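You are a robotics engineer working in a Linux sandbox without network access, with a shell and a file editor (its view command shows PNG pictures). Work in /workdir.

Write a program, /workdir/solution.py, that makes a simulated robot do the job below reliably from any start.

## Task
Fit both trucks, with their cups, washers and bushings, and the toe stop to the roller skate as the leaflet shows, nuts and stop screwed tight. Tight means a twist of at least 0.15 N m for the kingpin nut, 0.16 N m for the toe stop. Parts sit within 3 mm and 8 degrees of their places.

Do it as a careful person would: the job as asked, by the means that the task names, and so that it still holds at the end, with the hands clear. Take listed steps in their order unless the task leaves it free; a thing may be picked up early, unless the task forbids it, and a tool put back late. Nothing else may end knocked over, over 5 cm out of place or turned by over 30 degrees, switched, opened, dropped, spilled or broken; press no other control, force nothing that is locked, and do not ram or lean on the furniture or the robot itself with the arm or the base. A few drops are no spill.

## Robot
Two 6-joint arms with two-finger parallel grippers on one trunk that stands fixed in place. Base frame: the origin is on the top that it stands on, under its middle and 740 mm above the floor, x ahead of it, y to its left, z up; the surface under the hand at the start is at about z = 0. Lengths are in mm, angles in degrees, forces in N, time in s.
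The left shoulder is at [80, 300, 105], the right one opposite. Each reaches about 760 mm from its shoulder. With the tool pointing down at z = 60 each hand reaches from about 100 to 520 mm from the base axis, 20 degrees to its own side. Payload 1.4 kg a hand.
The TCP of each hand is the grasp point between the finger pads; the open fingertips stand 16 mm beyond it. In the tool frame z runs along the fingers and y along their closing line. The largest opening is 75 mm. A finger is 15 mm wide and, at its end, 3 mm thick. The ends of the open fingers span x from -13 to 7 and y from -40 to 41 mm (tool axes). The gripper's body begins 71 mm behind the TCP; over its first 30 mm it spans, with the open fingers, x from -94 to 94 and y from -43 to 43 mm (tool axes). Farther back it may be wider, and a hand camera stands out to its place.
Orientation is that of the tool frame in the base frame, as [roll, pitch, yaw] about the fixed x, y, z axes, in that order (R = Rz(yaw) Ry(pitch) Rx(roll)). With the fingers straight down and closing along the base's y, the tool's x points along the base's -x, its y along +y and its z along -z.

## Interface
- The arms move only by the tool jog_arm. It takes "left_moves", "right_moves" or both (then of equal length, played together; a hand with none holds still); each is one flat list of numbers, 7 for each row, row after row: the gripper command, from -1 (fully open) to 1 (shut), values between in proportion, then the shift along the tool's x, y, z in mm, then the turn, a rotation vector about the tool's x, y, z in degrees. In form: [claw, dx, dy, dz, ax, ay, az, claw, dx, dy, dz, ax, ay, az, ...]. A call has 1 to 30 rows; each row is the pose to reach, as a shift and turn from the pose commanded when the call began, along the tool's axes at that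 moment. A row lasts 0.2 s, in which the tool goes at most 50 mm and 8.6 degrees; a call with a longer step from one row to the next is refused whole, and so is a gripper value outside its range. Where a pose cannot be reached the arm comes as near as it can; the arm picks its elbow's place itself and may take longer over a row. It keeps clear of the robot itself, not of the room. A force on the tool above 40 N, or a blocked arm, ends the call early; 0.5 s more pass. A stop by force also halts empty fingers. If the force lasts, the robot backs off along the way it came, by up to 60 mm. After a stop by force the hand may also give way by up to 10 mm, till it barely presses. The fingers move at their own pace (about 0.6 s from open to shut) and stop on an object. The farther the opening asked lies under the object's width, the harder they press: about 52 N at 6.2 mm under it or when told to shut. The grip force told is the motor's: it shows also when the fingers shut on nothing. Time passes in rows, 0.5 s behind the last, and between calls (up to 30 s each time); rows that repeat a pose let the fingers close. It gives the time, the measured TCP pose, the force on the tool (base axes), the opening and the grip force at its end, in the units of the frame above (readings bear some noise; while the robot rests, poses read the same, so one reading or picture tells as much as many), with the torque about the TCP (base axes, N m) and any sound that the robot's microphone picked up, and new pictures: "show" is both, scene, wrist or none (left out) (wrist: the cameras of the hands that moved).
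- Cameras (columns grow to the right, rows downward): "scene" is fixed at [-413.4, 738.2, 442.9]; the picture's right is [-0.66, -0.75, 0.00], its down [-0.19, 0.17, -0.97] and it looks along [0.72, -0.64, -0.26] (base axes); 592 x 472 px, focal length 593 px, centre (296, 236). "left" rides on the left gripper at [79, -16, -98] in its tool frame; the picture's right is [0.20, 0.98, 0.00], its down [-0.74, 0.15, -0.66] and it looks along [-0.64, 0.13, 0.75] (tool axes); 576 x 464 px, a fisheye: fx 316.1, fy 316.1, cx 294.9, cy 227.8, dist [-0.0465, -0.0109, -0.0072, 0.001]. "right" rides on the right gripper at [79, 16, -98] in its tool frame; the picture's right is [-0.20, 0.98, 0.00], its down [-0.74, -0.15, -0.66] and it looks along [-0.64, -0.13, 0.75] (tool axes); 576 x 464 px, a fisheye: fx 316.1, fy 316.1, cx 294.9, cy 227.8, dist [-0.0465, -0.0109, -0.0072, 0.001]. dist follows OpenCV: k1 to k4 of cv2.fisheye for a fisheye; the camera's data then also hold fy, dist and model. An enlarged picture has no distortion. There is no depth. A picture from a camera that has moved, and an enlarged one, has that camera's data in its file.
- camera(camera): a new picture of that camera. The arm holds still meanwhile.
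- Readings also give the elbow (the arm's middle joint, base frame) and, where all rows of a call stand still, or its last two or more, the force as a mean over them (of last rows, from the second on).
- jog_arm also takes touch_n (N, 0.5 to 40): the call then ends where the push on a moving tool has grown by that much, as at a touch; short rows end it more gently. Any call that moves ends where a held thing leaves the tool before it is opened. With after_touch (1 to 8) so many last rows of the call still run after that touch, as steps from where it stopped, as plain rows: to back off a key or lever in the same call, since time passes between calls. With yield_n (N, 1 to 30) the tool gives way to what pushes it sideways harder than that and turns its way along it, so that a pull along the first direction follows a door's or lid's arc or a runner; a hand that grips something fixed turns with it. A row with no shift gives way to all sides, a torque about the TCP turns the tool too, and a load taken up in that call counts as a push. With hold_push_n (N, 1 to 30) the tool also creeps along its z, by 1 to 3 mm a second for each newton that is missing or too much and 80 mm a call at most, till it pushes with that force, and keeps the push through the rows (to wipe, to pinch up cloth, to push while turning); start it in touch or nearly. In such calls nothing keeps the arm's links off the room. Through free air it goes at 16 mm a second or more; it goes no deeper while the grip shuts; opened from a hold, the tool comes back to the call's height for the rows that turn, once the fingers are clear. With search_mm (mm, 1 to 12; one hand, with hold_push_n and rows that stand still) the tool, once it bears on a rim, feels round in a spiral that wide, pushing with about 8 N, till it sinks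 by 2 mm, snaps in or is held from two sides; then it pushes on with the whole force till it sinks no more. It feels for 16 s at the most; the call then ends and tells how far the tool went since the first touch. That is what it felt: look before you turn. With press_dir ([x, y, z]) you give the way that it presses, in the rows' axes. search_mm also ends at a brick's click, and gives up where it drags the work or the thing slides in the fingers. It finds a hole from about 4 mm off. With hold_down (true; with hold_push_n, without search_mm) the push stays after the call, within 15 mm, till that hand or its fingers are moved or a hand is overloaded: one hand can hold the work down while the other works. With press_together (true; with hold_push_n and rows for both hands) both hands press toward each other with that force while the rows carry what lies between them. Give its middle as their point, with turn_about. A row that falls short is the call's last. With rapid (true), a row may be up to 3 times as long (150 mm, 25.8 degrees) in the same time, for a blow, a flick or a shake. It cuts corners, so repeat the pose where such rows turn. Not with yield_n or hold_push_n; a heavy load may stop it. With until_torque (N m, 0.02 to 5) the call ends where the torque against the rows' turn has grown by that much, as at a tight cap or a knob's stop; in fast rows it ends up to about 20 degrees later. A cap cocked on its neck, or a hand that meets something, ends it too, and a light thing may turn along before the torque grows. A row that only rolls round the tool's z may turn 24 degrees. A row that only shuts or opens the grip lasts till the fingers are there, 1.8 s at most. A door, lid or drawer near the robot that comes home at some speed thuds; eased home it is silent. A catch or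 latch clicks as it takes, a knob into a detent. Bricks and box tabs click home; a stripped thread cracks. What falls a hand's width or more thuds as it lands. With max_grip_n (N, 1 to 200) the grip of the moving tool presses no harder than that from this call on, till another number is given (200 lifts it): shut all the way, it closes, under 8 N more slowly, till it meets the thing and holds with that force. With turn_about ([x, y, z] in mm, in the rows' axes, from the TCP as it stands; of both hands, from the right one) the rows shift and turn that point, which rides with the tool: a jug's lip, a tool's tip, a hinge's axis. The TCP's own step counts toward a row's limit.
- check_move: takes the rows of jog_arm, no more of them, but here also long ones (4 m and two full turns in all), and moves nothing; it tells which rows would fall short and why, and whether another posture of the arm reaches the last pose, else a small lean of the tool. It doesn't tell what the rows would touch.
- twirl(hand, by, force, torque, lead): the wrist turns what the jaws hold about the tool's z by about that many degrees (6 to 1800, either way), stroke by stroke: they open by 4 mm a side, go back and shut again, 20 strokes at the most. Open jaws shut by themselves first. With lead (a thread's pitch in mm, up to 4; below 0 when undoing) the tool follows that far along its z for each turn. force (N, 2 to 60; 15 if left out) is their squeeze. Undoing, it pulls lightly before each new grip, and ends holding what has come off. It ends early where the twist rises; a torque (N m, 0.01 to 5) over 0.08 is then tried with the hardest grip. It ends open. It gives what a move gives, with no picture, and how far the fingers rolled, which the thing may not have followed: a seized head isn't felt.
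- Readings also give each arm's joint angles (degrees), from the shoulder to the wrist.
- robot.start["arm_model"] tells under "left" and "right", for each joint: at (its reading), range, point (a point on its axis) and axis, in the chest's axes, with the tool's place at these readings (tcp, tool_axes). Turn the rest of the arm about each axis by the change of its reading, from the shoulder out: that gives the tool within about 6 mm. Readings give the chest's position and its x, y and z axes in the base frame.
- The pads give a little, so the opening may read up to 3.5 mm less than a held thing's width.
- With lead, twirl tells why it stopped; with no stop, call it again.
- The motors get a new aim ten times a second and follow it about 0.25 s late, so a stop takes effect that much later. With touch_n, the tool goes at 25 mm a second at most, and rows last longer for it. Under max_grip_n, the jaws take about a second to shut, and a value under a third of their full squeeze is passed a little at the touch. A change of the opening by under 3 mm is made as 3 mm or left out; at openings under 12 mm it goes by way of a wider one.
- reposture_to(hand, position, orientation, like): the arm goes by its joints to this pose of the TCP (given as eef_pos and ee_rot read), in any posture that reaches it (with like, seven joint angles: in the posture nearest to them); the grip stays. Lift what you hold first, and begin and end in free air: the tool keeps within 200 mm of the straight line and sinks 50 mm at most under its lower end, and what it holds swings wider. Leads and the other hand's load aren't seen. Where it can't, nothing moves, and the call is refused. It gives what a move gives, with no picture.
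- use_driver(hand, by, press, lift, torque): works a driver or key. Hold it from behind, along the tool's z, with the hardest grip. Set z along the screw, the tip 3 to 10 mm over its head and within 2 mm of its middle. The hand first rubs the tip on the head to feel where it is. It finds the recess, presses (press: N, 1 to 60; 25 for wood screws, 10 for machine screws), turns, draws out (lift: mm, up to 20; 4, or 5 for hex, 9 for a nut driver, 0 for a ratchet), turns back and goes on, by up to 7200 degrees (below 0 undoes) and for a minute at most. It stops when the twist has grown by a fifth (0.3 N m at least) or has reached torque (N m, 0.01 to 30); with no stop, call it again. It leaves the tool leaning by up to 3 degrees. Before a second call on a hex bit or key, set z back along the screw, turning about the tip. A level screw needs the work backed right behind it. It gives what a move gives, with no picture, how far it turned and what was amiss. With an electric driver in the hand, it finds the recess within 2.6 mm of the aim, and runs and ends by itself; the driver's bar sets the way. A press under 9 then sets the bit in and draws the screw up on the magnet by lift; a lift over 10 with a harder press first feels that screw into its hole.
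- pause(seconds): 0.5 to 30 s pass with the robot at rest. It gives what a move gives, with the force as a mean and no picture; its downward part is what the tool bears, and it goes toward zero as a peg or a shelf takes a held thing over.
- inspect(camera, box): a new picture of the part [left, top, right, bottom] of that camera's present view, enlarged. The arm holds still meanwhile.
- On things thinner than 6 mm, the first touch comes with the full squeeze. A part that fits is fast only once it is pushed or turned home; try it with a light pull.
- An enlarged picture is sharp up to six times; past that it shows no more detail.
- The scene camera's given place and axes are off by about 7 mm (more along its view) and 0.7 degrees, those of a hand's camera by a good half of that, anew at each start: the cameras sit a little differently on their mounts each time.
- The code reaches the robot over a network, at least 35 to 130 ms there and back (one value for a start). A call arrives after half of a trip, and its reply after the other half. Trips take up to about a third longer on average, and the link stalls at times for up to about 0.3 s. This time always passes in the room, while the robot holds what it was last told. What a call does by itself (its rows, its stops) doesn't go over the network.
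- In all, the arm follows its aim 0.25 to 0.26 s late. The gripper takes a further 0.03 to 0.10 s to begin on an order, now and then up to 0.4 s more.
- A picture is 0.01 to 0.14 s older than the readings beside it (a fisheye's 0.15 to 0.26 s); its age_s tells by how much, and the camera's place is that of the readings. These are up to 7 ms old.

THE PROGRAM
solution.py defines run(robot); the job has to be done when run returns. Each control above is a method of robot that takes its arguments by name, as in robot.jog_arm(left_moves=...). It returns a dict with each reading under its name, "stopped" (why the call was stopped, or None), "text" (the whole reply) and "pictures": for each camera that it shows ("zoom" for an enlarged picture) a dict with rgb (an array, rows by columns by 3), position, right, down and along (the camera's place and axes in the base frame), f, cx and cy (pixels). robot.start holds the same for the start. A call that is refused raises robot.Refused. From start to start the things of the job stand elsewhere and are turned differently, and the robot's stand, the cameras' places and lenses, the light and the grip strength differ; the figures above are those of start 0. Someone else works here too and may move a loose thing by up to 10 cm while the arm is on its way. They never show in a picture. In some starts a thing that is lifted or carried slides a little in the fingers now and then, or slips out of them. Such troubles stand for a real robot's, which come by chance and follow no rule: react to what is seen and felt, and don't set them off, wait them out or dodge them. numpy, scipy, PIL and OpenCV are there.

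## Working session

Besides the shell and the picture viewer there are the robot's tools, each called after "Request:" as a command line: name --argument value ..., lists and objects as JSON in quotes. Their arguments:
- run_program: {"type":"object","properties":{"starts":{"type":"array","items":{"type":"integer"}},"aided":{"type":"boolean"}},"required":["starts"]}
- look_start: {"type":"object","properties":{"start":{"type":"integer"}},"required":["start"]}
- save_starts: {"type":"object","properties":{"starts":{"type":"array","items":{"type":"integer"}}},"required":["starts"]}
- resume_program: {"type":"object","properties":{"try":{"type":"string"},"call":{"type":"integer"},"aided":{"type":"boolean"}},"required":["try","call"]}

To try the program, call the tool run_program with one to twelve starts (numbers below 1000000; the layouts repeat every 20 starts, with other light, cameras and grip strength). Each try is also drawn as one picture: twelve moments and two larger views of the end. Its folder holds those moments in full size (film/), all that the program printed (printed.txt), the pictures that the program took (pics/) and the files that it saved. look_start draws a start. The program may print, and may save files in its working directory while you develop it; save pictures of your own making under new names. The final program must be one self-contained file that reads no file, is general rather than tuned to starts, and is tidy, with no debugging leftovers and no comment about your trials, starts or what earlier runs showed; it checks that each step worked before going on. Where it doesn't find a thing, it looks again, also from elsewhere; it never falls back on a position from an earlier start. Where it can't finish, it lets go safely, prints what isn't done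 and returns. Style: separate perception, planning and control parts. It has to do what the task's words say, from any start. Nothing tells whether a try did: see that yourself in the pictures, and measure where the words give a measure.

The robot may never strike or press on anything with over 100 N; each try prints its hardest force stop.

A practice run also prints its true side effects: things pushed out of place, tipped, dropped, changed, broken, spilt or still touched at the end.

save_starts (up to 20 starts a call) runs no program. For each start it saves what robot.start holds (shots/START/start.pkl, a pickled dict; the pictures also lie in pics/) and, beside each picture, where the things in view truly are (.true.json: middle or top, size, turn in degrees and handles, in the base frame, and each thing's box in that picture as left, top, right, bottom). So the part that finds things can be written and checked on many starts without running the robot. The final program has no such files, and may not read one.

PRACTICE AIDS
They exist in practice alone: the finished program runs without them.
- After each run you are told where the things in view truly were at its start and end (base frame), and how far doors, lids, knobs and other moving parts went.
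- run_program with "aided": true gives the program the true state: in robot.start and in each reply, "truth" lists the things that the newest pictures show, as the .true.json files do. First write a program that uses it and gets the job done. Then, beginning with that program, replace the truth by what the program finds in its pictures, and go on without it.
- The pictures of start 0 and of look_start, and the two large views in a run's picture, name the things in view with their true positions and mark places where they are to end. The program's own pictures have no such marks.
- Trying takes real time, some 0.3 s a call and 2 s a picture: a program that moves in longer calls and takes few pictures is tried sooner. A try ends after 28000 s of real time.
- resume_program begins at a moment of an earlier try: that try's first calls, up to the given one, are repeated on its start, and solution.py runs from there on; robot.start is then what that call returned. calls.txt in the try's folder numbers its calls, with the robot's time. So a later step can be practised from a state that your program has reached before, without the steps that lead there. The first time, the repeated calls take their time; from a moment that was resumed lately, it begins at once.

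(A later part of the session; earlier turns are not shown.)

```bash
cd /workdir && cat dev/trace.py && cat mk.sh nn.sh && ls runs | tail -8 && grep -v -E "^(hand|found|reject)|hand |found |reject " runs/014_start22/notes.txt | cut -c1-220 | head -60
```

```text
def _wrap(cls,name,before=None,after=None):
    f=getattr(cls,name)
    def g(s,*a,**k):
        c=before(s,*a,**k) if before else None
        r=f(s,*a,**k)
        if after: after(r,c,s,*a,**k)
        return r
    setattr(cls,name,g)
def _v(x,n=1): return '('+','.join(('%.*f'%(n,v)) for v in np.ravel(x))+')'
def _p(part): return '%s%s t%.0f'%(part.kind.name[:3],_v(part.centre),angle_between(part.axis,EZ))
def _tr(part):
    c=apply(part.frame.world,(13.5,0,0) if part.kind is TRUCK else (0,0,0));C=[t for t in Rec.me.truth if t['name'] in NAMES]
    C=[t for t in C if NAMES[t['name']] is part.kind] if c[2]>100 else C
    if not C: return ''
    t=min(C,key=lambda t:norm(t['centre']-BOARD[0]-c));return 'TRUE %s%s t%d'%(NAMES[t['name']].name[:3],_v(t['centre']-BOARD[0]-c,0),t['tilt'])
def _board(r,c,s,*a):
    o=inverse(s.world.calibration.base)[:2,3];BOARD[0]=np.r_[BOARDS[norm(BOARDS-o).argmin()],0.];note('BOARD',_v(o),*[_v(a.camera.T[:3,3]) for a in s.world.arms])
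def true_board(): pass
_wrap(World,'find_board',after=lambda r,c,s,*a:BOARD.__setitem__(0,np.r_[BOARDS[norm(BOARDS+s.calibration.origin[:2,3]).argmin()],0.]))
_wrap(Scout,'find_board',after=_board)
_wrap(World,'find_hand',lambda s,a,p:a.tool.T,lambda r,c,s,a,p:(snap('hand'),note(' hand',a.name[0],r,_v(to_twist(inverse(c)@a.tool.T)))))
_wrap(Scout,'adopt',after=lambda r,c,s,v,pl,part,sup:(cv2.imwrite('ov_%04d_id.jpg'%Rec.me.n,_ov(Outline(v,s.world.scene(part)+[(part.kind.shape,part.frame)],[part.frame]))[::-1,::-1,::-1]),note(' found' if part in s.world.parts else ' reject','%.2f'%sup,_p(part),_v(part.facets,2),_tr(part))))
_wrap(Scout,'lose',lambda s,p:note('LOSE',_p(p)))
_wrap(World,'find_part',after=lambda r,c,s,p,*a:(snap('part'),note(' part %.2f'%r,_p(p),_tr(p))))
_wrap(World,'find_at_skate',lambda s,p,*a:p.frame.T,lambda r,c,s,p,pics,sw:(snap('sk'),note(' seen',_v(r,2),_v([Fit.last.support(s.skate,v) for v in range(len(r))],1),_p(p),'d',_v((p.frame.T-c)[:3,3]),_tr(p))))
_wrap(Fitter,'pick',lambda s,p,h:note('PICK',_p(p),h.arm.name,'cost %.1f lean %d w%d o%d'%(h.cost,h.grip.lean,h.grip.width,h.opening),'DETOUR '+_v(h.then.pose[:3,3],0) if h.then.grip else ''),lambda r,c,s,p,h:note(' held %.1f'%h.arm.gap,_v(to_twist(p.frame.T@h.grip.pose)),_v(p.facets,2)))
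_wrap(Fitter,'let_go',lambda s,a,o:note(' letgo',_p(a.held),'F',_v(a.force,0),a.gap))
_wrap(Fitter,'stroke',after=lambda r,c,s,a,seat,T,an,f:note(' stroke',int(f),an,'%.0f'%r,'F',_v(a.force,0),'M %.2f'%a.torque[2],a.gap))
_wrap(Fitter,'fit',lambda s,seat:(checkpoint(s),note('STEP',seat.name)))
_wrap(Fitter,'tighten',lambda s,p:(checkpoint(s),note('TIGHTEN')))
_NT=[0]
def _trouble(s,m):
    note('TROUBLE',m,*[f.name for f in _tb.extract_stack()[-8:-1] if f.name!='g'][-4:]);_NT[0]+=1
    assert _NT[0]<14 and not _os.path.exists('/workdir/STOP'),'enough'
Trouble.__init__=_trouble
_run=run
def run(robot):
    try: _run(Rec(robot));note('END')
    except Exception: note('CRASH',_tb.format_exc()[-1200:])
cat src/*.py dev/rec.py dev/hooks.py "$@" dev/trace.py > solution.py
sed -E 's/ +/ /g; s/\[ /[/g; s/ \]/]/g; s/\.0([],)])/\1/g; s/est \[[^]]*\] //; s/^\[([0-9]+) ([0-9]+)s [0-9]+\]/\1 \2s/' runs/$1*/notes.txt
013_start32
013_start33
013_start36
013_start38
014_start21
014_start22
014_start27
014_start37
[27 5s 54] BOARD (374.4,24.2) (84.9,-17.6,-99.3) (72.2,14.8,-91.7)
[27 5s 54] STEP rear cup
[27 5s 55] PICK cup(-94.7,77.2,19.0) t1 left cost 1.8 lean 40 w15 o29 
[31 30s 61]  part 0.81 cup(-95.1,76.6,18.2) t1 TRUE cup(0,1,2) t0
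[35 34s 65]  part 0.74 cup(-98.8,78.0,19.1) t0 TRUE cup(4,-0,1) t0
[41 43s 73]  held 14.1 (-0.1,0.0,0.1,-0.7,-0.1,-0.5) ()
[46 56s 92]  seen (0.36,0.10) (0.7,0.1) cup(1.3,75.9,234.5) t7 d (-2.6,0.3,0.9) TRUE cup(-1,1,-2) t1
[49 59s 98]  seen (0.39,0.06) (0.6,0.1) cup(0.9,75.4,221.2) t2 d (-0.8,0.1,0.9) TRUE cup(-2,2,-1) t7
[52 63s 104]  seen (0.60,0.07) (0.6,0.1) cup(0.3,74.4,221.3) t6 d (1.5,-0.1,1.0) TRUE cup(-1,1,-0) t6
[55 66s 110]  seen (0.65,0.04) (0.6,0.1) cup(-0.7,76.1,219.2) t0 d (0.2,0.1,-0.3) TRUE cup(-1,1,1) t0
[58 69s 115]  seen (0.67,0.04) (0.6,0.1) cup(0.4,74.0,220.0) t0 d (-0.2,0.0,0.2) TRUE cup(-1,1,0) t0
[61 73s 121]  seen (0.65,0.06) (0.6,0.0) cup(0.2,75.5,221.8) t0 d (0.1,0.0,-0.1) TRUE cup(-1,0,0) t0
[64 76s 129]  seen (0.59,0.09) (0.6,0.1) cup(2.6,73.3,215.1) t1 d (-1.1,0.4,1.4) TRUE cup(-4,2,1) t1
[67 79s 138]  seen (0.38,0.10) (0.6,0.1) cup(3.6,72.7,225.0) t3 d (-2.0,0.2,-0.6) TRUE cup(-5,2,-1) t1
[70 82s 143]  seen (0.63,0.05) (0.6,0.1) cup(-3.0,76.8,219.3) t3 d (2.8,-0.5,-0.5) TRUE cup(-2,1,1) t3
[73 85s 149]  seen (0.63,0.07) (0.6,0.1) cup(0.1,74.3,220.5) t0 d (0.3,-0.0,-0.5) TRUE cup(-1,1,1) t0
[76 88s 154]  seen (0.63,0.06) (0.6,0.1) cup(-1.3,75.1,220.2) t0 d (0.2,-0.1,-0.3) TRUE cup(-1,1,-0) t0
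[79 91s 159]  seen (0.65,0.03) (0.6,0.1) cup(0.3,74.9,222.3) t0 d (-0.2,-0.0,0.2) TRUE cup(-1,1,1) t0
[82 94s 167]  seen (0.25,0.15) (0.6,0.0) cup(-0.7,75.6,212.5) t6 d (3.4,-0.2,1.1) TRUE cup(-0,-1,4) t0
[83 96s 172]  letgo cup(-0.6,75.7,212.3) t6 F (-0,1,2) 14.1
[87 99s 178]  seen (0.31,0.08) (0.6,0.0) cup(-0.3,75.4,211.5) t0 d (-0.3,0.4,0.8) TRUE cup(-1,-0,5) t0
[87 99s 178] STEP front cup
[87 99s 179] PICK cup(-82.9,-111.4,20.3) t1 right cost 1.8 lean 40 w15 o29 
[91 110s 189]  part 0.77 cup(-82.9,-111.9,19.8) t0 TRUE cup(-0,-1,0) t0
[95 115s 193]  part 0.61 cup(-83.1,-112.0,20.0) t1 TRUE cup(0,-1,0) t0
[101 123s 201]  held 13.9 (0.0,-0.0,-0.1,1.2,0.0,0.3) ()
[106 136s 218]  seen (0.58,0.62) (0.7,0.6) cup(-0.9,-67.6,231.4) t1 d (0.1,-0.1,-0.3) TRUE cup(-0,-0,-0) t0
[109 139s 223]  seen (0.59,0.68) (0.6,0.6) cup(-0.2,-65.9,222.2) t1 d (-0.1,-0.0,0.1) TRUE cup(0,-0,-0) t1
[112 142s 230]  seen (0.61,0.71) (0.6,0.6) cup(-0.4,-65.5,221.5) t0 d (0.0,0.0,0.0) TRUE cup(0,0,-1) t0
[115 145s 239]  seen (0.59,0.55) (0.6,0.6) cup(-0.2,-65.4,216.0) t1 d (0.1,-0.0,-0.0) TRUE cup(0,0,0) t1
[118 149s 250]  seen (0.58,0.50) (0.6,0.5) cup(0.0,-65.1,215.9) t2 d (0.0,0.1,0.1) TRUE cup(-0,0,0) t1
[121 153s 260]  seen (0.60,0.65) (0.6,0.5) cup(0.1,-64.2,220.0) t1 d (-0.1,-0.0,-0.1) TRUE cup(-0,0,-0) t1
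[124 156s 266]  seen (0.58,0.60) (0.6,0.5) cup(0.7,-65.6,221.9) t0 d (-0.0,-0.0,-0.0) TRUE cup(0,-0,0) t1
[127 160s 273]  seen (0.59,0.73) (0.6,0.6) cup(-0.5,-64.6,218.8) t0 d (0.0,0.0,0.0) TRUE cup(1,-0,0) t1
[130 163s 281]  seen (0.54,0.49) (0.6,0.6) cup(0.2,-64.0,216.1) t2 d (0.2,0.1,0.1) TRUE cup(-0,-0,-0) t1
[133 166s 291]  seen (0.62,0.44) (0.6,0.6) cup(0.8,-63.8,229.7) t1 d (-0.1,-0.1,-0.2) TRUE cup(0,-0,0) t1
[136 170s 297]  seen (0.59,0.58) (0.6,0.5) cup(1.3,-65.1,221.5) t1 d (-0.1,0.0,0.0) TRUE cup(-0,0,-1) t0
[139 173s 303]  seen (0.63,0.66) (0.7,0.5) cup(0.4,-65.2,220.3) t0 d (-0.0,-0.0,0.1) TRUE cup(1,0,-0) t1
[142 176s 311]  seen (0.56,0.52) (0.6,0.5) cup(-0.7,-65.2,216.0) t1 d (0.0,0.1,0.1) TRUE cup(-0,0,0) t1
[143 179s 318] TROUBLE the front cup doesn't go on run fit place enter
[150 195s 340]  letgo cup(-192.1,-86.2,9.6) t1 F (0,-0,3) 13.9
[154 199s 346]  part 0.85 cup(-192.4,-87.3,9.4) t0 TRUE cup(2,-3,-1) t0
[154 199s 347] PICK cup(-192.4,-87.3,9.4) t0 right cost 1.8 lean 40 w15 o29 
[157 202s 351]  part 0.87 cup(-192.6,-86.9,9.5) t0 TRUE cup(3,-3,-2) t0
[160 206s 355]  part 0.79 cup(-192.4,-86.2,9.5) t0 TRUE cup(2,-4,-1) t0
[164 213s 362]  held 14.1 (-0.0,-0.0,0.2,0.0,-0.0,-0.6) ()
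[169 225s 379]  seen (0.62,0.45) (0.6,0.6) cup(0.6,-66.9,225.3) t1 d (-0.4,-0.1,0.1) TRUE cup(0,-0,-0) t1
[172 228s 385]  seen (0.58,0.59) (0.6,0.6) cup(1.1,-64.4,222.0) t1 d (-0.1,-0.0,0.1) TRUE cup(-0,0,0) t1
[175 231s 391]  seen (0.58,0.59) (0.6,0.6) cup(-0.4,-65.0,220.9) t0 d (0.0,-0.0,-0.1) TRUE cup(0,-0,0) t1
[178 235s 401]  seen (0.52,0.37) (0.6,0.6) cup(0.0,-64.5,215.5) t1 d (-0.1,0.0,0.2) TRUE cup(-0,-1,0) t1
[181 238s 411]  seen (0.57,0.58) (0.6,0.6) cup(1.6,-63.2,225.9) t1 d (0.3,0.0,-0.4) TRUE cup(0,0,0) t1
[184 242s 418]  seen (0.57,0.59) (0.6,0.6) cup(1.6,-66.1,220.6) t0 d (-0.2,-0.1,0.3) TRUE cup(0,0,-1) t1
[187 245s 424]  seen (0.58,0.63) (0.6,0.6) cup(-1.2,-66.0,220.2) t0 d (0.0,0.0,-0.0) TRUE cup(0,0,-0) t1
[190 249s 431]  seen (0.59,0.65) (0.6,0.6) cup(0.7,-63.5,220.4) t1 d (-0.1,0.1,0.2) TRUE cup(0,-1,-0) t1
[193 252s 437]  seen (0.58,0.61) (0.6,0.6) cup(-0.1,-65.1,222.4) t1 d (0.0,-0.1,-0.2) TRUE cup(0,0,-0) t0
[196 256s 445]  seen (0.56,0.39) (0.6,0.6) cup(-0.5,-64.3,215.6) t2 d (0.0,0.1,0.1) TRUE cup(0,0,0) t1
[199 259s 455]  seen (0.59,0.39) (0.6,0.6) cup(-0.0,-64.0,227.4) t1 d (0.1,-0.1,-0.2) TRUE cup(0,-0,-0) t1
[202 262s 462]  seen (0.59,0.61) (0.6,0.6) cup(0.7,-64.7,219.4) t1 d (-0.1,-0.0,0.1) TRUE cup(0,-0,-0) t1
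[205 266s 467]  seen (0.63,0.59) (0.6,0.6) cup(-1.1,-63.5,221.0) t1 d (-0.0,0.0,0.0) TRUE cup(0,0,-0) t1
[208 269s 473]  seen (0.58,0.60) (0.6,0.6) cup(0.7,-65.3,220.9) t0 d (-0.1,-0.0,0.1) TRUE cup(0,0,0) t1
```

```bash
cd /workdir && for s in 21 27; do echo == $s; grep -v -E " hand | found | reject " runs/014_start$s/notes.txt | cut -c1-150 | head -34; done
```

```text
== 21
[35 5s 66] BOARD (324.3,-72.9) (76.4,-16.3,-101.0) (80.3,13.8,-97.1)
[43 33s 89] STEP rear cup
[43 33s 90] PICK cup(-97.1,62.0,18.7) t1 left cost 1.8 lean 40 w15 o29 
[46 50s 107] LOSE tru(42.0,319.6,21.7) t19
[46 50s 107] LOSE bus(-90.2,174.3,19.2) t2
[46 50s 107] LOSE nut(-34.3,191.7,20.3) t1
[46 50s 107] LOSE tru(6.9,-356.4,16.2) t27
[46 50s 107] LOSE toe(-108.4,-96.5,32.0) t1
[46 50s 107] LOSE bus(-89.4,-2.1,18.1) t1
[50 50s 117]  part 0.17 cup(-100.1,68.1,17.9) t3 TRUE cup(3,-6,2) t0
[50 50s 118] LOSE cup(-100.1,68.1,17.9) t3
[50 50s 118] TROUBLE a cup was moved fit fetch pick confirm
[60 69s 139] LOSE bus(-36.5,340.1,14.9) t46
[60 69s 139] LOSE nut(-141.1,132.2,12.7) t46
[60 69s 139] LOSE toe(-108.7,-95.8,31.6) t0
[84 94s 189] LOSE toe(-154.6,-126.8,16.9) t11
[146 135s 315] PICK cup(-58.4,131.3,20.5) t1 left cost 2.0 lean 46 w15 o29 
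[149 170s 324] LOSE toe(-107.5,-96.3,32.4) t0
[149 170s 324] LOSE bus(-89.3,1.2,17.9) t1
[149 170s 324] LOSE nut(-34.9,189.3,18.8) t0
[154 170s 335]  part 0.00 cup(-59.2,124.2,20.8) t0 TRUE cup(0,8,-1) t0
[154 170s 336] LOSE cup(-59.2,124.2,20.8) t0
[154 170s 336] TROUBLE a cup was moved fit fetch pick confirm
[156 178s 340] LOSE nut(-141.1,132.6,12.8) t45
[156 178s 340] LOSE bus(-91.1,173.8,18.4) t2
[213 246s 464] PICK cup(-61.6,136.7,17.7) t1 left cost 1.8 lean 40 w15 o29 
[218 261s 477]  part 0.82 cup(-58.4,132.2,19.1) t1 TRUE cup(-1,-0,1) t0
[222 266s 481]  part 0.73 cup(-59.1,133.4,19.7) t1 TRUE cup(0,-1,0) t0
[227 274s 490]  held 13.5 (-0.1,-0.0,0.2,-0.9,-0.1,-0.8) ()
[233 290s 516]  seen (0.64,0.62) (0.7,0.7) cup(-0.8,75.9,228.4) t3 d (-0.1,0.1,-1.5) TRUE cup(-0,0,-0) t1
[236 293s 523]  seen (0.63,0.64) (0.7,0.6) cup(-0.2,73.8,220.7) t2 d (-0.1,0.1,0.3) TRUE cup(0,0,0) t2
[239 297s 530]  seen (0.66,0.68) (0.7,0.7) cup(1.1,75.9,220.3) t0 d (-0.0,-0.0,0.0) TRUE cup(-0,0,-0) t0
[242 300s 537]  seen (0.64,0.65) (0.7,0.6) cup(-0.9,74.8,220.0) t1 d (-0.0,0.0,0.0) TRUE cup(-0,0,-0) t1
[245 304s 544]  seen (0.67,0.68) (0.7,0.6) cup(0.0,75.0,222.0) t1 d (0.0,-0.0,0.0) TRUE cup(-0,-0,0) t1
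== 27
[20 5s 37] BOARD (334.1,110.7) (83.3,-18.0,-96.1) (82.4,18.4,-102.7)
[29 31s 56] STEP rear cup
[29 31s 58] PICK cup(-66.4,151.5,18.6) t1 left cost 1.8 lean 40 w15 o29 
[34 44s 70]  part 0.83 cup(-66.4,151.8,19.9) t1 TRUE cup(-1,-1,0) t0
[38 49s 74]  part 0.72 cup(-68.5,151.0,20.4) t1 TRUE cup(2,0,-0) t0
[42 55s 82]  held 13.9 (0.2,0.6,0.1,1.1,0.0,-0.2) ()
[47 66s 99]  seen (0.65,0.17) (0.6,0.1) cup(2.2,74.5,226.3) t0 d (-0.6,0.4,1.1) TRUE cup(-2,1,1) t0
[50 69s 105]  seen (0.67,0.05) (0.7,0.1) cup(-2.0,75.2,220.9) t1 d (1.1,-0.3,-1.6) TRUE cup(-0,-0,0) t1
[53 72s 111]  seen (0.66,0.07) (0.6,0.1) cup(0.4,74.0,221.2) t0 d (-0.5,0.1,0.7) TRUE cup(-1,-0,-0) t0
[56 75s 116]  seen (0.67,0.06) (0.6,0.1) cup(-0.9,75.5,220.7) t1 d (0.3,-0.1,-0.4) TRUE cup(-0,0,0) t1
[59 78s 123]  seen (0.69,0.21) (0.6,0.2) cup(2.4,74.1,219.9) t1 d (-1.1,0.2,1.6) TRUE cup(-2,1,0) t0
[62 82s 129]  seen (0.65,0.05) (0.7,0.1) cup(-0.9,75.5,220.5) t0 d (0.8,-0.2,-1.3) TRUE cup(-1,0,0) t1
[66 86s 137]  seen (0.43,0.23) (0.6,0.2) cup(3.8,74.0,217.2) t3 d (-3.5,0.6,1.4) TRUE cup(-5,1,-1) t0
[69 89s 144]  seen (0.67,0.06) (0.7,0.1) cup(-2.4,75.1,228.0) t0 d (3.9,-0.7,-2.0) TRUE cup(-1,-0,1) t0
[72 92s 149]  seen (0.68,0.07) (0.6,0.1) cup(0.8,73.8,220.6) t1 d (-1.0,0.3,1.5) TRUE cup(-3,0,0) t0
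[75 95s 155]  seen (0.67,0.05) (0.6,0.1) cup(-1.1,75.9,221.1) t0 d (0.7,-0.2,-1.0) TRUE cup(-2,0,-0) t1
[78 98s 160]  seen (0.66,0.09) (0.6,0.1) cup(1.3,74.9,221.0) t0 d (-0.6,0.2,0.9) TRUE cup(-2,1,1) t0
[81 101s 166]  seen (0.67,0.07) (0.6,0.1) cup(-0.6,74.7,220.9) t0 d (0.3,-0.1,-0.4) TRUE cup(-1,0,0) t1
[84 104s 172]  seen (0.44,0.13) (0.6,0.2) cup(3.8,74.0,216.3) t11 d (-2.6,0.8,1.6) TRUE cup(-5,1,-0) t0
[87 106s 180]  seen (0.27,0.16) (0.7,0.1) cup(4.0,74.0,222.7) t5 d (2.5,0.1,4.1) TRUE cup(-6,1,5) t0
[90 109s 186]  seen (0.59,0.05) (0.6,0.1) cup(0.4,76.2,223.2) t1 d (-2.3,0.1,-0.9) TRUE cup(-6,2,2) t4
[93 113s 193]  seen (0.65,0.07) (0.6,0.1) cup(-3.7,75.3,221.5) t6 d (1.7,-0.8,-3.8) TRUE cup(-3,1,1) t6
[96 116s 198]  seen (0.66,0.08) (0.7,0.1) cup(0.1,74.8,220.7) t0 d (0.6,-0.2,-0.9) TRUE cup(-2,0,0) t1
[99 118s 205]  seen (0.42,0.20) (0.6,0.2) cup(3.2,73.9,217.3) t3 d (-2.7,0.4,0.4) TRUE cup(-4,1,-1) t0
[100 121s 210] TROUBLE the rear cup doesn't go on run fit place enter
[108 136s 230]  letgo cup(-123.9,402.7,11.0) t4 F (-0,1,4) 13.9
[112 140s 234]  part 0.86 cup(-128.0,402.8,8.9) t0 TRUE cup(3,-1,-1) t0
[112 140s 238] PICK cup(-128.0,402.8,8.9) t0 left cost 1.8 lean 40 w15 o29 
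[115 146s 243]  part 0.84 cup(-125.6,402.8,8.8) t1 TRUE cup(1,-1,-1) t0
[119 150s 247]  part 0.71 cup(-125.6,403.8,10.8) t1 TRUE cup(1,-2,-3) t0
[125 159s 254]  held 13.9 (-0.2,-0.2,0.0,-0.8,-0.1,-1.0) ()
[130 172s 272]  seen (0.66,0.04) (0.6,0.2) cup(0.0,76.6,226.8) t0 d (1.1,0.3,0.3) TRUE cup(-2,0,0) t1
[133 175s 277]  seen (0.66,0.21) (0.7,0.1) cup(-0.0,74.4,221.2) t0 d (-0.2,0.1,0.3) TRUE cup(-2,1,-0) t1
[136 178s 284]  seen (0.52,0.19) (0.6,0.2) cup(1.2,74.5,214.8) t6 d (0.7,-0.0,0.7) TRUE cup(-2,1,1) t1
```

```bash
cd /workdir && grep -v -E " hand | found | reject " runs/014_start37/notes.txt | wc -l;  grep -E "STEP|TROUBLE|letgo|TIGHT" runs/014_start37/notes.txt | cut -c1-130; cat dev/rec.py dev/hooks.py mont.py
```

```text
494
[33 30s 64] STEP rear cup
[93 111s 246]  letgo cup(-1.5,75.9,215.3) t2 F (0,-1,1) 14.0
[97 114s 252] TROUBLE the rear cup doesn't sit right run fit place check_seat
[166 200s 406] TROUBLE the rear cup doesn't go on run fit place enter
[174 220s 435]  letgo cup(-199.4,36.3,7.1) t8 F (0,0,1) 14.1
[196 241s 469] TROUBLE the left arm was stopped: out of reach fetch pick slide follow
[210 255s 490] TROUBLE the left arm was stopped: out of reach fetch pick slide follow
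[269 326s 635] TROUBLE the rear cup doesn't go on run fit place enter
[276 341s 658]  letgo cup(-58.4,190.7,18.5) t8 F (1,-0,1) 13.8
[317 401s 769]  letgo cup(0.7,73.7,213.8) t13 F (0,0,-0) 13.2
[321 403s 776] STEP front cup
[349 462s 866]  letgo cup(0.3,-65.5,211.4) t0 F (-0,0,1) 13.2
[353 464s 873] STEP rear lower washer
[432 568s 1122] TROUBLE the rear lower washer doesn't go on run fit place enter
[440 586s 1161]  letgo was(-96.2,-244.2,28.9) t10 F (0,-0,1) 21.6
[475 631s 1258]  letgo was(-0.9,38.1,235.2) t0 F (0,0,0) 22.6
[479 634s 1265] STEP front lower washer
[507 679s 1333]  letgo was(-0.9,-29.5,234.1) t0 F (1,-1,2) 22.6
[511 682s 1339] STEP rear lower bushing
[519 696s 1354] TROUBLE the left arm was stopped: out of reach fetch pick slide follow
[558 748s 1427]  letgo bus(0.2,38.8,232.7) t0 F (-0,-1,-0) 20.1
[562 752s 1433] STEP front lower bushing
[611 826s 1542]  letgo bus(0.0,-28.1,233.5) t0 F (-0,1,-3) 19.7
[615 829s 1547] STEP rear truck
[644 878s 1613]  letgo tru(-0.3,39.7,228.4) t1 F (2,-0,0) 13.6
[648 882s 1618] STEP front truck
[680 933s 1697]  letgo tru(0.5,-28.8,224.0) t0 F (-0,0,-1) 13.6
[684 936s 1706] STEP rear upper bushing
[692 951s 1726] TROUBLE a bushing was moved fit fetch pick confirm
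[735 1005s 1816]  letgo bus(-1.5,39.7,246.2) t0 F (-1,-1,-2) 19.7
[739 1008s 1822] STEP front upper bushing
[777 1070s 1914]  letgo bus(0.6,-29.7,247.6) t1 F (-2,-2,-1) 18.8
[781 1073s 1919] STEP rear upper washer
[811 1118s 1998]  letgo was(-0.8,39.0,250.2) t0 F (1,1,0) 22.4
[815 1121s 2011] STEP front upper washer
[846 1168s 2081]  letgo was(-0.0,-29.8,248.6) t0 F (0,-1,1) 22.8
[850 1171s 2088] STEP rear nut
[881 1226s 2204]  letgo nut(0.0,39.0,252.8) t0 F (1,0,-2) 19.2
[884 1229s 2210] TIGHTEN
[951 1429s 3102] TROUBLE the rear nut doesn't get tight run run fit tighten
[953 1433s 3111] TIGHTEN
[965 1449s 3146] STEP front nut
[1013 1522s 3331]  letgo nut(-0.5,-29.0,252.7) t1 F (0,-2,-0) 19.2
[1016 1525s 3337] TIGHTEN
[1071 1674s 3966] TROUBLE the front nut doesn't get tight run run fit tighten
[1073 1678s 3973] TIGHTEN
[1094 1724s 4131] TROUBLE the front nut couldn't be turned: stopped in row 7 (right hand): the held thing left the tool; the comma
[1096 1726s 4138] TIGHTEN
[1129 1796s 4397] TROUBLE the front nut couldn't be turned: stopped in row 16 (right hand): the held thing left the tool; the comm
[1131 1799s 4401] TIGHTEN
[1155 1854s 4608] TROUBLE the front nut couldn't be turned: stopped in row 10 (right hand): the held thing left the tool; the comm
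[1157 1856s 4611] TIGHTEN
[1187 1922s 4870] TROUBLE the front nut couldn't be turned: stopped in row 11 (right hand): the held thing left the tool; the comm


import pickle as _pk, time as _tm, traceback as _tb, os as _os
np.set_printoptions(precision=2,suppress=True,linewidth=200)
_T0=_tm.time()
class Rec:
    me=None
    def __init__(s,robot):
        s._r=robot;s.start=robot.start;s.Refused=robot.Refused;s.n=0;s.f=open('log.pkl','wb');s.t=0;s.truth={};Rec.me=s;s.tag=None;s._put('start',{},robot.start)
    def _put(s,name,kw,r):
        if isinstance(r,dict):
            s.t=r.get('time_s',s.t);s.truth=r.get('truth',s.truth);true_board()
            r=dict(r,pictures={c:dict(p,rgb=cv2.imencode('.png',p['rgb'],[cv2.IMWRITE_PNG_COMPRESSION,1])[1] if KEEP else (p['rgb'].shape,int(p['rgb'].astype(np.int64).sum()))) for c,p in (r.get('pictures') or {}).items()})
        _pk.dump(dict(n=s.n,name=name,kw=kw,r=r,tag=s.tag),s.f);s.f.flush()
    def __getattr__(s,name):
        def call(**kw):
            s.n+=1
            try: r=getattr(s._r,name)(**kw)
            except s.Refused as e:
                s._put(name,kw,str(e));note('REFUSED',name,e);raise
            s._put(name,kw,r);return r
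        return call
KEEP=False
def note(*a):
    with open('notes.txt','a') as f: print('[%d %.0fs %.0f]'%(Rec.me.n,Rec.me.t,_tm.time()-_T0),*a,file=f)


def _ov(o):
    im=o.picture.rgb.clip(0,255).astype(np.uint8).copy();hits=getattr(o,'hits',np.ones(len(o.uv)))
    for u,a,h,w in zip(o.uv,o.along,hits,o.weight):
        if w>0: cv2.line(im,tuple(((u-a*1.2)*16).astype(int).tolist()),tuple(((u+a*1.2)*16).astype(int).tolist()),(0,255,255) if h>0.3 else (255,0,0),1,cv2.LINE_AA,4)
    return im
_fit0=Fit.__init__
def _fit1(s,*a,**k):
    _fit0(s,*a,**k);Fit.last=s
Fit.__init__=_fit1
def snap(name):
    for i,o in enumerate(Fit.last.outlines): cv2.imwrite('ov_%04d_%s%d.jpg'%(Rec.me.n,name,i),_ov(o)[::-1,::-1,::-1])
class _P(_pk.Pickler):
    def persistent_id(s,o):
        if isinstance(o,Kind): return 'K'+o.name
        if isinstance(o,type) and globals().get(o.__name__) is o and o.__module__==Kind.__module__: return 'C'+o.__name__
        if isinstance(o,Rec): return 'R'
class _U(_pk.Unpickler):
    def persistent_load(s,i):
        if i=='R': return Rec.me
        return globals()[i[1:]] if i[0]=='C' else {k.name:k for k in (CUP,WASHER,BUSHING,NUT,STOP,TRUCK)}[i[1:]]
def checkpoint(o):
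    with open('cp_%04d.pkl'%Rec.me.n,'wb') as f: _P(f).dump((Rec.me.n,o))
def restore(run,n):
    import glob
    Rec.me.n,o=_U(open(glob.glob('/workdir/runs/%03d_*/cp_%04d.pkl'%(run,n))[0],'rb')).load();return o
NAMES={'pivot cup':CUP,'cushion washer':WASHER,'yellow bushing':BUSHING,'kingpin nut':NUT,'toe stop':STOP,'skate truck':TRUCK}
BOARD=[np.zeros(3)]
def truth_near(part):
    c=apply(part.frame.world,(13.5,0,0) if part.kind is TRUCK else (0,0,0));C=[t for t in Rec.me.truth if NAMES.get(t['name']) is part.kind]
    if not C: return None
    t=min(C,key=lambda t:norm(t['centre']-BOARD[0]-c));return 'est',c,'tilt %.1f'%angle_between(part.axis,EZ),'truth',t['centre']-BOARD[0],t['tilt'],t['yaw']
BOARDS=np.array([(318,18),(318,-82),(368,18),(368,-32),(368,68),(368,18),(368,-32),(318,118),(318,18),(368,68),(368,-82),(318,18),(368,-32),(368,-32),(368,-82),(318,-32),(318,18),(318,18),(318,-82),(268,-32)])
def true_board():
    W=[t['centre'] for t in Rec.me.truth if t['name']=='cushion washer']
    if not BOARD[0].any() and len(W)==4: BOARD[0]=np.r_[np.mean(W,0)[:2]+(95,0),0.]
    return BOARD[0]
import sys
from PIL import Image
def mont(files,out,cols=3,scale=1.0):
    ims=[Image.open(f).convert('RGB') if isinstance(f,str) else Image.fromarray(f) for f in files]
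    ims=[m.resize((int(m.width*scale),int(m.height*scale)),Image.LANCZOS) for m in ims]
    w=max(m.width for m in ims);h=max(m.height for m in ims)
    rows=(len(ims)+cols-1)//cols
    W=Image.new('RGB',(w*cols,h*rows))
    for i,m in enumerate(ims): W.paste(m,(w*(i%cols),h*(i//cols)))
    W.save(out)
if __name__=='__main__':
    mont(sys.argv[3:],'/workdir/pics/m.png',int(sys.argv[1]),float(sys.argv[2]))
```

```bash
cd /workdir && python3 mont.py 3 0.9 runs/014_start22/ov_0046_sk0.jpg runs/014_start22/ov_0046_sk1.jpg runs/014_start27/ov_0047_sk1.jpg runs/014_start22/ov_0087_sk0.jpg runs/014_start22/ov_0118_sk0.jpg runs/014_start22/ov_0118_sk1.jpg; cat src/d_fit.py
```

```text
# ======================================================================================
# Perception
# ======================================================================================

MAT_COLOUR = (-0.055, 0.115)


def ramp(x, zero, one):
    return np.clip((x - zero) / (one - zero), 0, 1)


def likeness(paint, rg, gb, grey):
    """How well colours (log red/green, log green/blue, brightness) suit a paint, from 0 to 1."""
    if paint == "yellow":
        return ramp(gb - 0.5 * rg + 0.38 * ramp(grey, 190, 230), 0.38, 0.6) * ramp(rg, -0.15, -0.03)
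    if paint == "pink":
        return ramp(rg - gb, 0.2, 0.45) * ramp(gb, 0.05, -0.05)
    if paint == "teal":
        return ramp(rg, -0.17, -0.3)
    if paint == "mat":
        return ramp(rg - 0.4 * gb, -0.02, -0.06) * ramp(rg, -0.26, -0.18) * ramp(gb, 0.4, 0.28)
    if paint == "wood":
        return ramp(rg + gb, 0.18, 0.36) * ramp(gb, 0.08, 0.18) * ramp(gb - 0.5 * rg, 0.6, 0.4)
    if paint == "sole":
        return ramp(gb, 0.04, 0.12) * ramp(gb, 0.6, 0.45) * ramp(rg, -0.12, -0.04) * ramp(grey, 40, 70)
    plain = ramp(np.hypot(rg - 0.03, gb - 0.06), 0.5, 0.25)
    if paint == "white":
        return plain * ramp(grey, 40, 80) * ramp(rg - 0.4 * gb, -0.11, -0.06) * ramp(rg + gb, 0.48, 0.36)
    if paint in ("black", "finger"):
        return plain * ramp(grey, 170, 100)
    if paint == "steel":
        return np.maximum(plain, 0.5)
    return np.ones_like(rg)


class Lens:
    """Maps between points in the camera's axes and pixels."""

    def __init__(self, data):
        self.focal = np.array([data["f"], data.get("fy", data["f"])], float)
        self.centre = np.array([data["cx"], data["cy"]], float) - 0.5
        self.size = np.array(data["rgb"].shape[1::-1])
        self.dist = data["dist"] if data.get("model") == "fisheye" else None

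    def _bend(self, theta):
        return theta * np.polyval(np.r_[self.dist[::-1], 1], theta ** 2)

    def pixels(self, X):
        if self.dist is None:
            return self.centre + self.focal * X[..., :2] / np.maximum(X[..., 2:], 1e-3)
        side = norm(X[..., :2])[..., None] + 1e-9
        theta = np.minimum(np.arctan2(side, X[..., 2:]), 1.4)
        return self.centre + self.focal * self._bend(theta) * X[..., :2] / side

    def rays(self, uv):
        xy = (np.asarray(uv, float) - self.centre) / self.focal
        if self.dist is None:
            return unit(np.concatenate([xy, np.ones_like(xy[..., :1])], -1))
        table = np.linspace(0, 1.4, 1000)
        theta = np.interp(norm(xy), self._bend(table), table)[..., None]
        return np.concatenate([unit(xy) * np.sin(theta), np.cos(theta)], -1)

    def grid(self, step):
        return np.stack(np.meshgrid(*[np.arange(0, size, step) for size in self.size]), -1)

    def shows(self, X, margin=4):
        uv = self.pixels(X)
        inside = ((uv > margin) & (uv < self.size - 1 - margin)).all(-1) & (X[..., 2] > 0)
        return inside if self.dist is None else inside & (unit(X)[..., 2] > 0.6)


class Picture(Lens):
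    """A picture with the frame of its camera and that camera's colour cast."""

    def __init__(self, data, camera, cast=(0.0, 0.0)):
        super().__init__(data)
        self.camera, self.cast, self._reduced = camera, cast, {}
        self.rgb = cv2.GaussianBlur(np.asarray(data["rgb"], np.float32), (0, 0), 0.8)

    def colours(self, rgb):
        logs = np.log(rgb + 8)
        return (logs[..., 0] - logs[..., 1] - self.cast[0],
                logs[..., 1] - logs[..., 2] - self.cast[1], rgb.mean(-1))

    def reduced(self, coarseness):
        """The colours of a smaller copy, and its edges in each of eight directions."""
        if coarseness not in self._reduced:
            small = cv2.resize(self.rgb, None, fx=1 / coarseness, fy=1 / coarseness, interpolation=cv2.INTER_AREA)
            slopes = np.stack(np.gradient(small, axis=(1, 0)), -1) / (2.5 + 0.04 * small.mean(-1))[..., None, None]
            strength = norm(norm(slopes)) ** 2
            shares = [norm(slopes @ heading(22.5 * eighth)[:2]) ** 2 / (strength + 1e-6) for eighth in range(8)]
            self._reduced[coarseness] = self.colours(small), [
                cv2.GaussianBlur(np.float32(share ** 4 * strength / (strength + 1)), (0, 0), 1.0) for share in shares]
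        return self._reduced[coarseness]

    def sample(self, uv):
        uv = uv.astype(np.float32)
        return cv2.remap(self.rgb, uv[..., 0], uv[..., 1], cv2.INTER_LINEAR,
                         borderMode=cv2.BORDER_REPLICATE)

    def project(self, points):
        return self.pixels(apply(inverse(self.camera.world), points))

    def scale(self, point):
        """Pixels to the millimetre at a point."""
        X = apply(inverse(self.camera.world), point)
        return self.focal[0] / (max(X[2], 30) if self.dist is None else norm(X))

    def on_level(self, uv, z):
        """Where the rays of these pixels meet the level plane at height z."""
        C = self.camera.world
        rays = self.rays(uv) @ C[:3, :3].T
        return C[:3, 3] + rays * (z - C[2, 3]) / np.minimum(rays[..., 2:], -1e-3)


def solids_of(scene):
    """A scene lists (shape, frame), and a shape lists solids."""
    return [(solid, frame, frame.world @ solid.at) for shape, frame in scene for solid in shape]


def cast_rays(solids, eye, rays):
    """Depth and index of the first solid that each ray meets (-1 for none)."""
    nearest, which = np.full(len(rays), np.inf), np.full(len(rays), -1)
    for index, (solid, _, T) in enumerate(solids):
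        toward = apply(T, solid.middle) - eye
        near = np.flatnonzero(toward @ toward - (rays @ toward) ** 2 <= solid.bound ** 2)
        if len(near):
            depth = solid.depth((eye - T[:3, 3]) @ T[:3, :3], rays[near] @ T[:3, :3])
            closer = depth < nearest[near]
            nearest[near[closer]], which[near[closer]] = depth[closer], index
    return nearest, which


def render(lens, camera, solids, uv):
    """Depth and index of the solid that each of these pixels shows."""
    C = camera.world
    found = cast_rays(solids, C[:3, 3], lens.rays(uv.reshape(-1, 2)) @ C[:3, :3].T)
    return [layer.reshape(uv.shape[:-1]) for layer in found]


class Outline:
    """The edges that the `drawn` frames of a scene should show in a picture."""

    def __init__(self, picture, scene, drawn, spacing=6.0):
        self.picture, self.solids = picture, solids_of(scene)
        C = picture.camera.world
        eye, R = C[:3, 3], C[:3, :3]
        rows = [np.zeros((0, 7))]
        for index, (solid, frame, T) in enumerate(self.solids):
            if solid.weight > 0 and frame in drawn:
                local = (eye - T[:3, 3]) @ T[:3, :3]
                step = spacing * norm(local - solid.middle) / picture.focal[0]
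                rows += [np.c_[apply(T, points), along @ T[:3, :3].T, np.full(len(points), index)]
                         for points, along in solid.edges(local, step)]
        rows = np.concatenate(rows)
        rows = rows[picture.shows((rows[:, :3] - eye) @ R)]
        sight = rows[:, :3] - eye
        rows = rows[cast_rays(self.solids, eye, unit(sight))[0] > norm(sight) - 0.4]
        self.points, self.owner = rows[:, :3], rows[:, 6].astype(int)
        self.uv = picture.project(self.points)
        self.along = unit(picture.project(self.points + 0.01 * rows[:, 3:6]) - self.uv)
        self.across = self.along[:, ::-1] * [-1, 1]
        self.gain = np.stack([((picture.project(self.points + 0.01 * e) - self.uv) * self.across).sum(1)
                              for e in np.eye(3)], 1) / 0.01
        paints = np.array([solid.paint for solid, _, _ in self.solids] + ["any"])
        self.sides = [paints[cast_rays(self.solids, eye, picture.rays(self.uv + s * self.across) @ R.T)[1]]
                      for s in (-2.5, 2.5)]
        seam = (self.sides[0] == "finger") & (self.sides[1] == "finger")
        self.weight = np.array([solid.weight for solid, _, _ in self.solids])[self.owner] * ~seam

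    def of(self, frame):
        """Which edge points ride on this frame."""
        return np.array([frame in own.chain() for _, own, _ in self.solids])[self.owner]

    def jacobian(self, frames):
        blocks = []
        for frame in frames:
            W = frame.world
            sign = self.of(frame).astype(float) - (frame in self.picture.camera.chain())
            gain = self.gain @ W[:3, :3] * sign[:, None]
            blocks += [np.cross(apply(inverse(W), self.points), gain) * DEG, gain]
        return np.hstack(blocks)

    def sweep(self, reach):
        """The shift of the whole outline, up to `reach` pixels, at which it suits the picture best, and how well."""
        if len(self.uv) < 8:
            return np.zeros(2), 0.0
        coarseness = max(reach / 24, 1)
        span, (colours, edges) = int(reach / coarseness), self.picture.reduced(coarseness)

        def shifted(layer, uv):
            u, v = np.clip(((uv + 0.5) / coarseness).astype(int), 0, np.array(layer.shape[::-1]) - 1).T
            windows = np.lib.stride_tricks.sliding_window_view(np.pad(layer, span), (2 * span + 1,) * 2)
            return windows[v, u]

        merits = np.zeros((len(self.uv), 2 * span + 1, 2 * span + 1), np.float32)
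        eighths = np.round(np.arctan2(self.across[:, 1], self.across[:, 0]) / np.pi * 8) % 8
        for eighth in np.unique(eighths):
            merits[eighths == eighth] = shifted(edges[int(eighth)], self.uv[eighths == eighth])
        for paints, sign in zip(self.sides, (-2, 2)):
            for paint in set(paints) - {"any"}:
                beside = (self.uv + sign * coarseness * self.across)[paints == paint]
                merits[paints == paint] *= 0.3 + 0.7 * shifted(likeness(paint, *colours), beside)
        shifts = np.stack(np.meshgrid(*[np.arange(-span, span + 1)] * 2), -1)
        score = np.tensordot(self.weight, merits, 1) * (1 - 0.2 * (norm(shifts) / span) ** 2)
        return shifts.reshape(-1, 2)[score.argmax()] * coarseness, score.max() / np.sqrt(self.weight.sum() + 1)

    def search(self, reach, keep=4):
        """Offsets (pixels) and merits of the best few edges across each model edge."""
        if not len(self.uv):
            return np.zeros((0, keep)), np.zeros((0, keep))
        steps = np.arange(-reach - 4, reach + 5)
        line = self.uv[:, None] + steps[:, None] * self.across[:, None]
        left, mid, right = (self.picture.sample(line + s * self.along[:, None]) for s in (-1.5, 0, 1.5))
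        rgb = (left + mid + right) / 3
        slope = norm(rgb[:, 4:-2] - rgb[:, 2:-4]) / 2
        askew = norm(right - left)[:, 4:-4] / 3
        before, here, after = slope[:, :-2], slope[:, 1:-1], slope[:, 2:]
        contrast = here / (1.2 + 0.02 * rgb[:, 4:-4].mean(-1))
        merit = (here > before) * (here >= after) * ramp(askew / (here + 1e-6), 0.7, 0.3)
        merit = merit * contrast ** 2 / (contrast ** 2 + 2) * (0.75 + 0.25 * np.minimum(contrast / 10, 1))
        colours = self.picture.colours(rgb)
        for first, second in set(zip(*self.sides)):
            rows = (self.sides[0] == first) & (self.sides[1] == second)
            one, two = ([c[rows, span] for c in colours] for span in (slice(1, -7), slice(7, -1)))
            for paint, other, own, beyond in ((first, second, one, two), (second, first, two, one)):
                merit[rows] *= 0.15 + 0.85 * likeness(paint, *own)
                if paint != other and paint in ("yellow", "pink"):
                    merit[rows] *= 1 - 0.7 * likeness(paint, *beyond)
        offset = steps[4:-4] + 0.5 * (before - after) / np.minimum(before - 2 * here + after, -1e-6)
        best = np.argsort(-merit, axis=1)[:, :keep]
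        return np.take_along_axis(offset, best, 1).clip(-999, 999), np.take_along_axis(merit, best, 1)


class Fit:
    """Moves frames until a scene's edges lie on those of the pictures.

    It first slides the outlines as a whole by up to `sweep` pixels. Each round then draws the
    edges anew, searches across them as far as `reaches` says, and solves from several seeds
    within the frames' covariances.
    """

    def __init__(self, pictures, scene, frames, drawn=None, sweep=0, reaches=(14, 5), seeds=12, spacing=6.0):
        self.frames = frames
        stiffness = block_diag(*[np.linalg.inv(frame.cov) for frame in frames])
        for reach in [None] * bool(sweep) + list(reaches):
            self.outlines = [Outline(picture, scene, drawn or frames, spacing) for picture in pictures]
            J = np.vstack([o.jacobian(frames) for o in self.outlines])
            strayed = np.concatenate([to_twist(inverse(f.prior) @ f.T) for f in frames])
            if reach is None:
                offsets = np.concatenate([o.across @ o.sweep(sweep)[0] for o in self.outlines])
                step = np.linalg.solve(J.T @ J + (len(J) + 1) * stiffness, offsets @ J)
            else:
                offsets, merits = (np.vstack(part) for part in zip(*[o.search(reach) for o in self.outlines]))
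                weight = np.concatenate([o.weight for o in self.outlines])
                step = self._solve(J, offsets, merits, weight, stiffness, strayed, reach, seeds)
                seeds = max(seeds // 3, 1)
            for frame, twist in zip(frames, step.reshape(-1, 6)):
                frame.T = frame.T @ from_twist(twist)
        self.cov = np.linalg.inv(self.information + stiffness)

    def _solve(self, J, offsets, merits, weight, stiffness, strayed, reach, seeds):
        rng = np.random.default_rng(0)
        within = stiffness + J.T @ J / (max(len(J), 1) * (0.35 * reach) ** 2)
        x = rng.standard_normal((seeds, len(strayed))) @ np.linalg.cholesky(np.linalg.inv(within)).T
        x[:2] = 0
        first = np.full(seeds, max(reach / 6, 1.2))
        first[0] = max(reach / 2.5, 1.2)
        for t in np.r_[np.linspace(0, 1, 9), 1, 1]:
            blur = (first ** (1 - t) * 0.8 ** t)[:, None]
            miss = offsets - (x @ J.T)[..., None]
            pull = merits * np.exp(-0.5 * (miss / blur[..., None]) ** 2)
            total = pull.sum(-1)
            trust = 0.5 * weight / (total + 0.3) / blur ** 2
            H = (J.T * (trust * total)[:, None]) @ J
            g = (trust * (pull * miss).sum(-1)) @ J - (x + strayed) @ stiffness
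            x = x + np.linalg.solve(H + stiffness, g[..., None])[..., 0]
        score = 0.5 * np.log1p(total / 0.3) @ weight - 0.5 * ((x + strayed) @ stiffness * (x + strayed)).sum(1)
        best = score.argmax()
        self.information = H[best]
        hits = (merits * np.exp(-0.5 * (miss[best] / 1.3) ** 2)).max(-1)
        for outline, part in zip(self.outlines, np.split(hits, np.cumsum([len(o.uv) for o in self.outlines]))):
            outline.hits = part
        return x[best]

    def support(self, frame, view=None):
        """The share of this frame's edges that the pictures (or one of them) confirm."""
        outlines = self.outlines if view is None else [self.outlines[view]]
        hits = np.concatenate([(o.hits * o.weight)[o.of(frame)] for o in outlines])
        return hits.sum() / (sum(o.weight[o.of(frame)].sum() for o in outlines) + 5)

    def covariance(self, frame):
        i = 6 * self.frames.index(frame)
        return self.cov[i:i + 6, i:i + 6]
```

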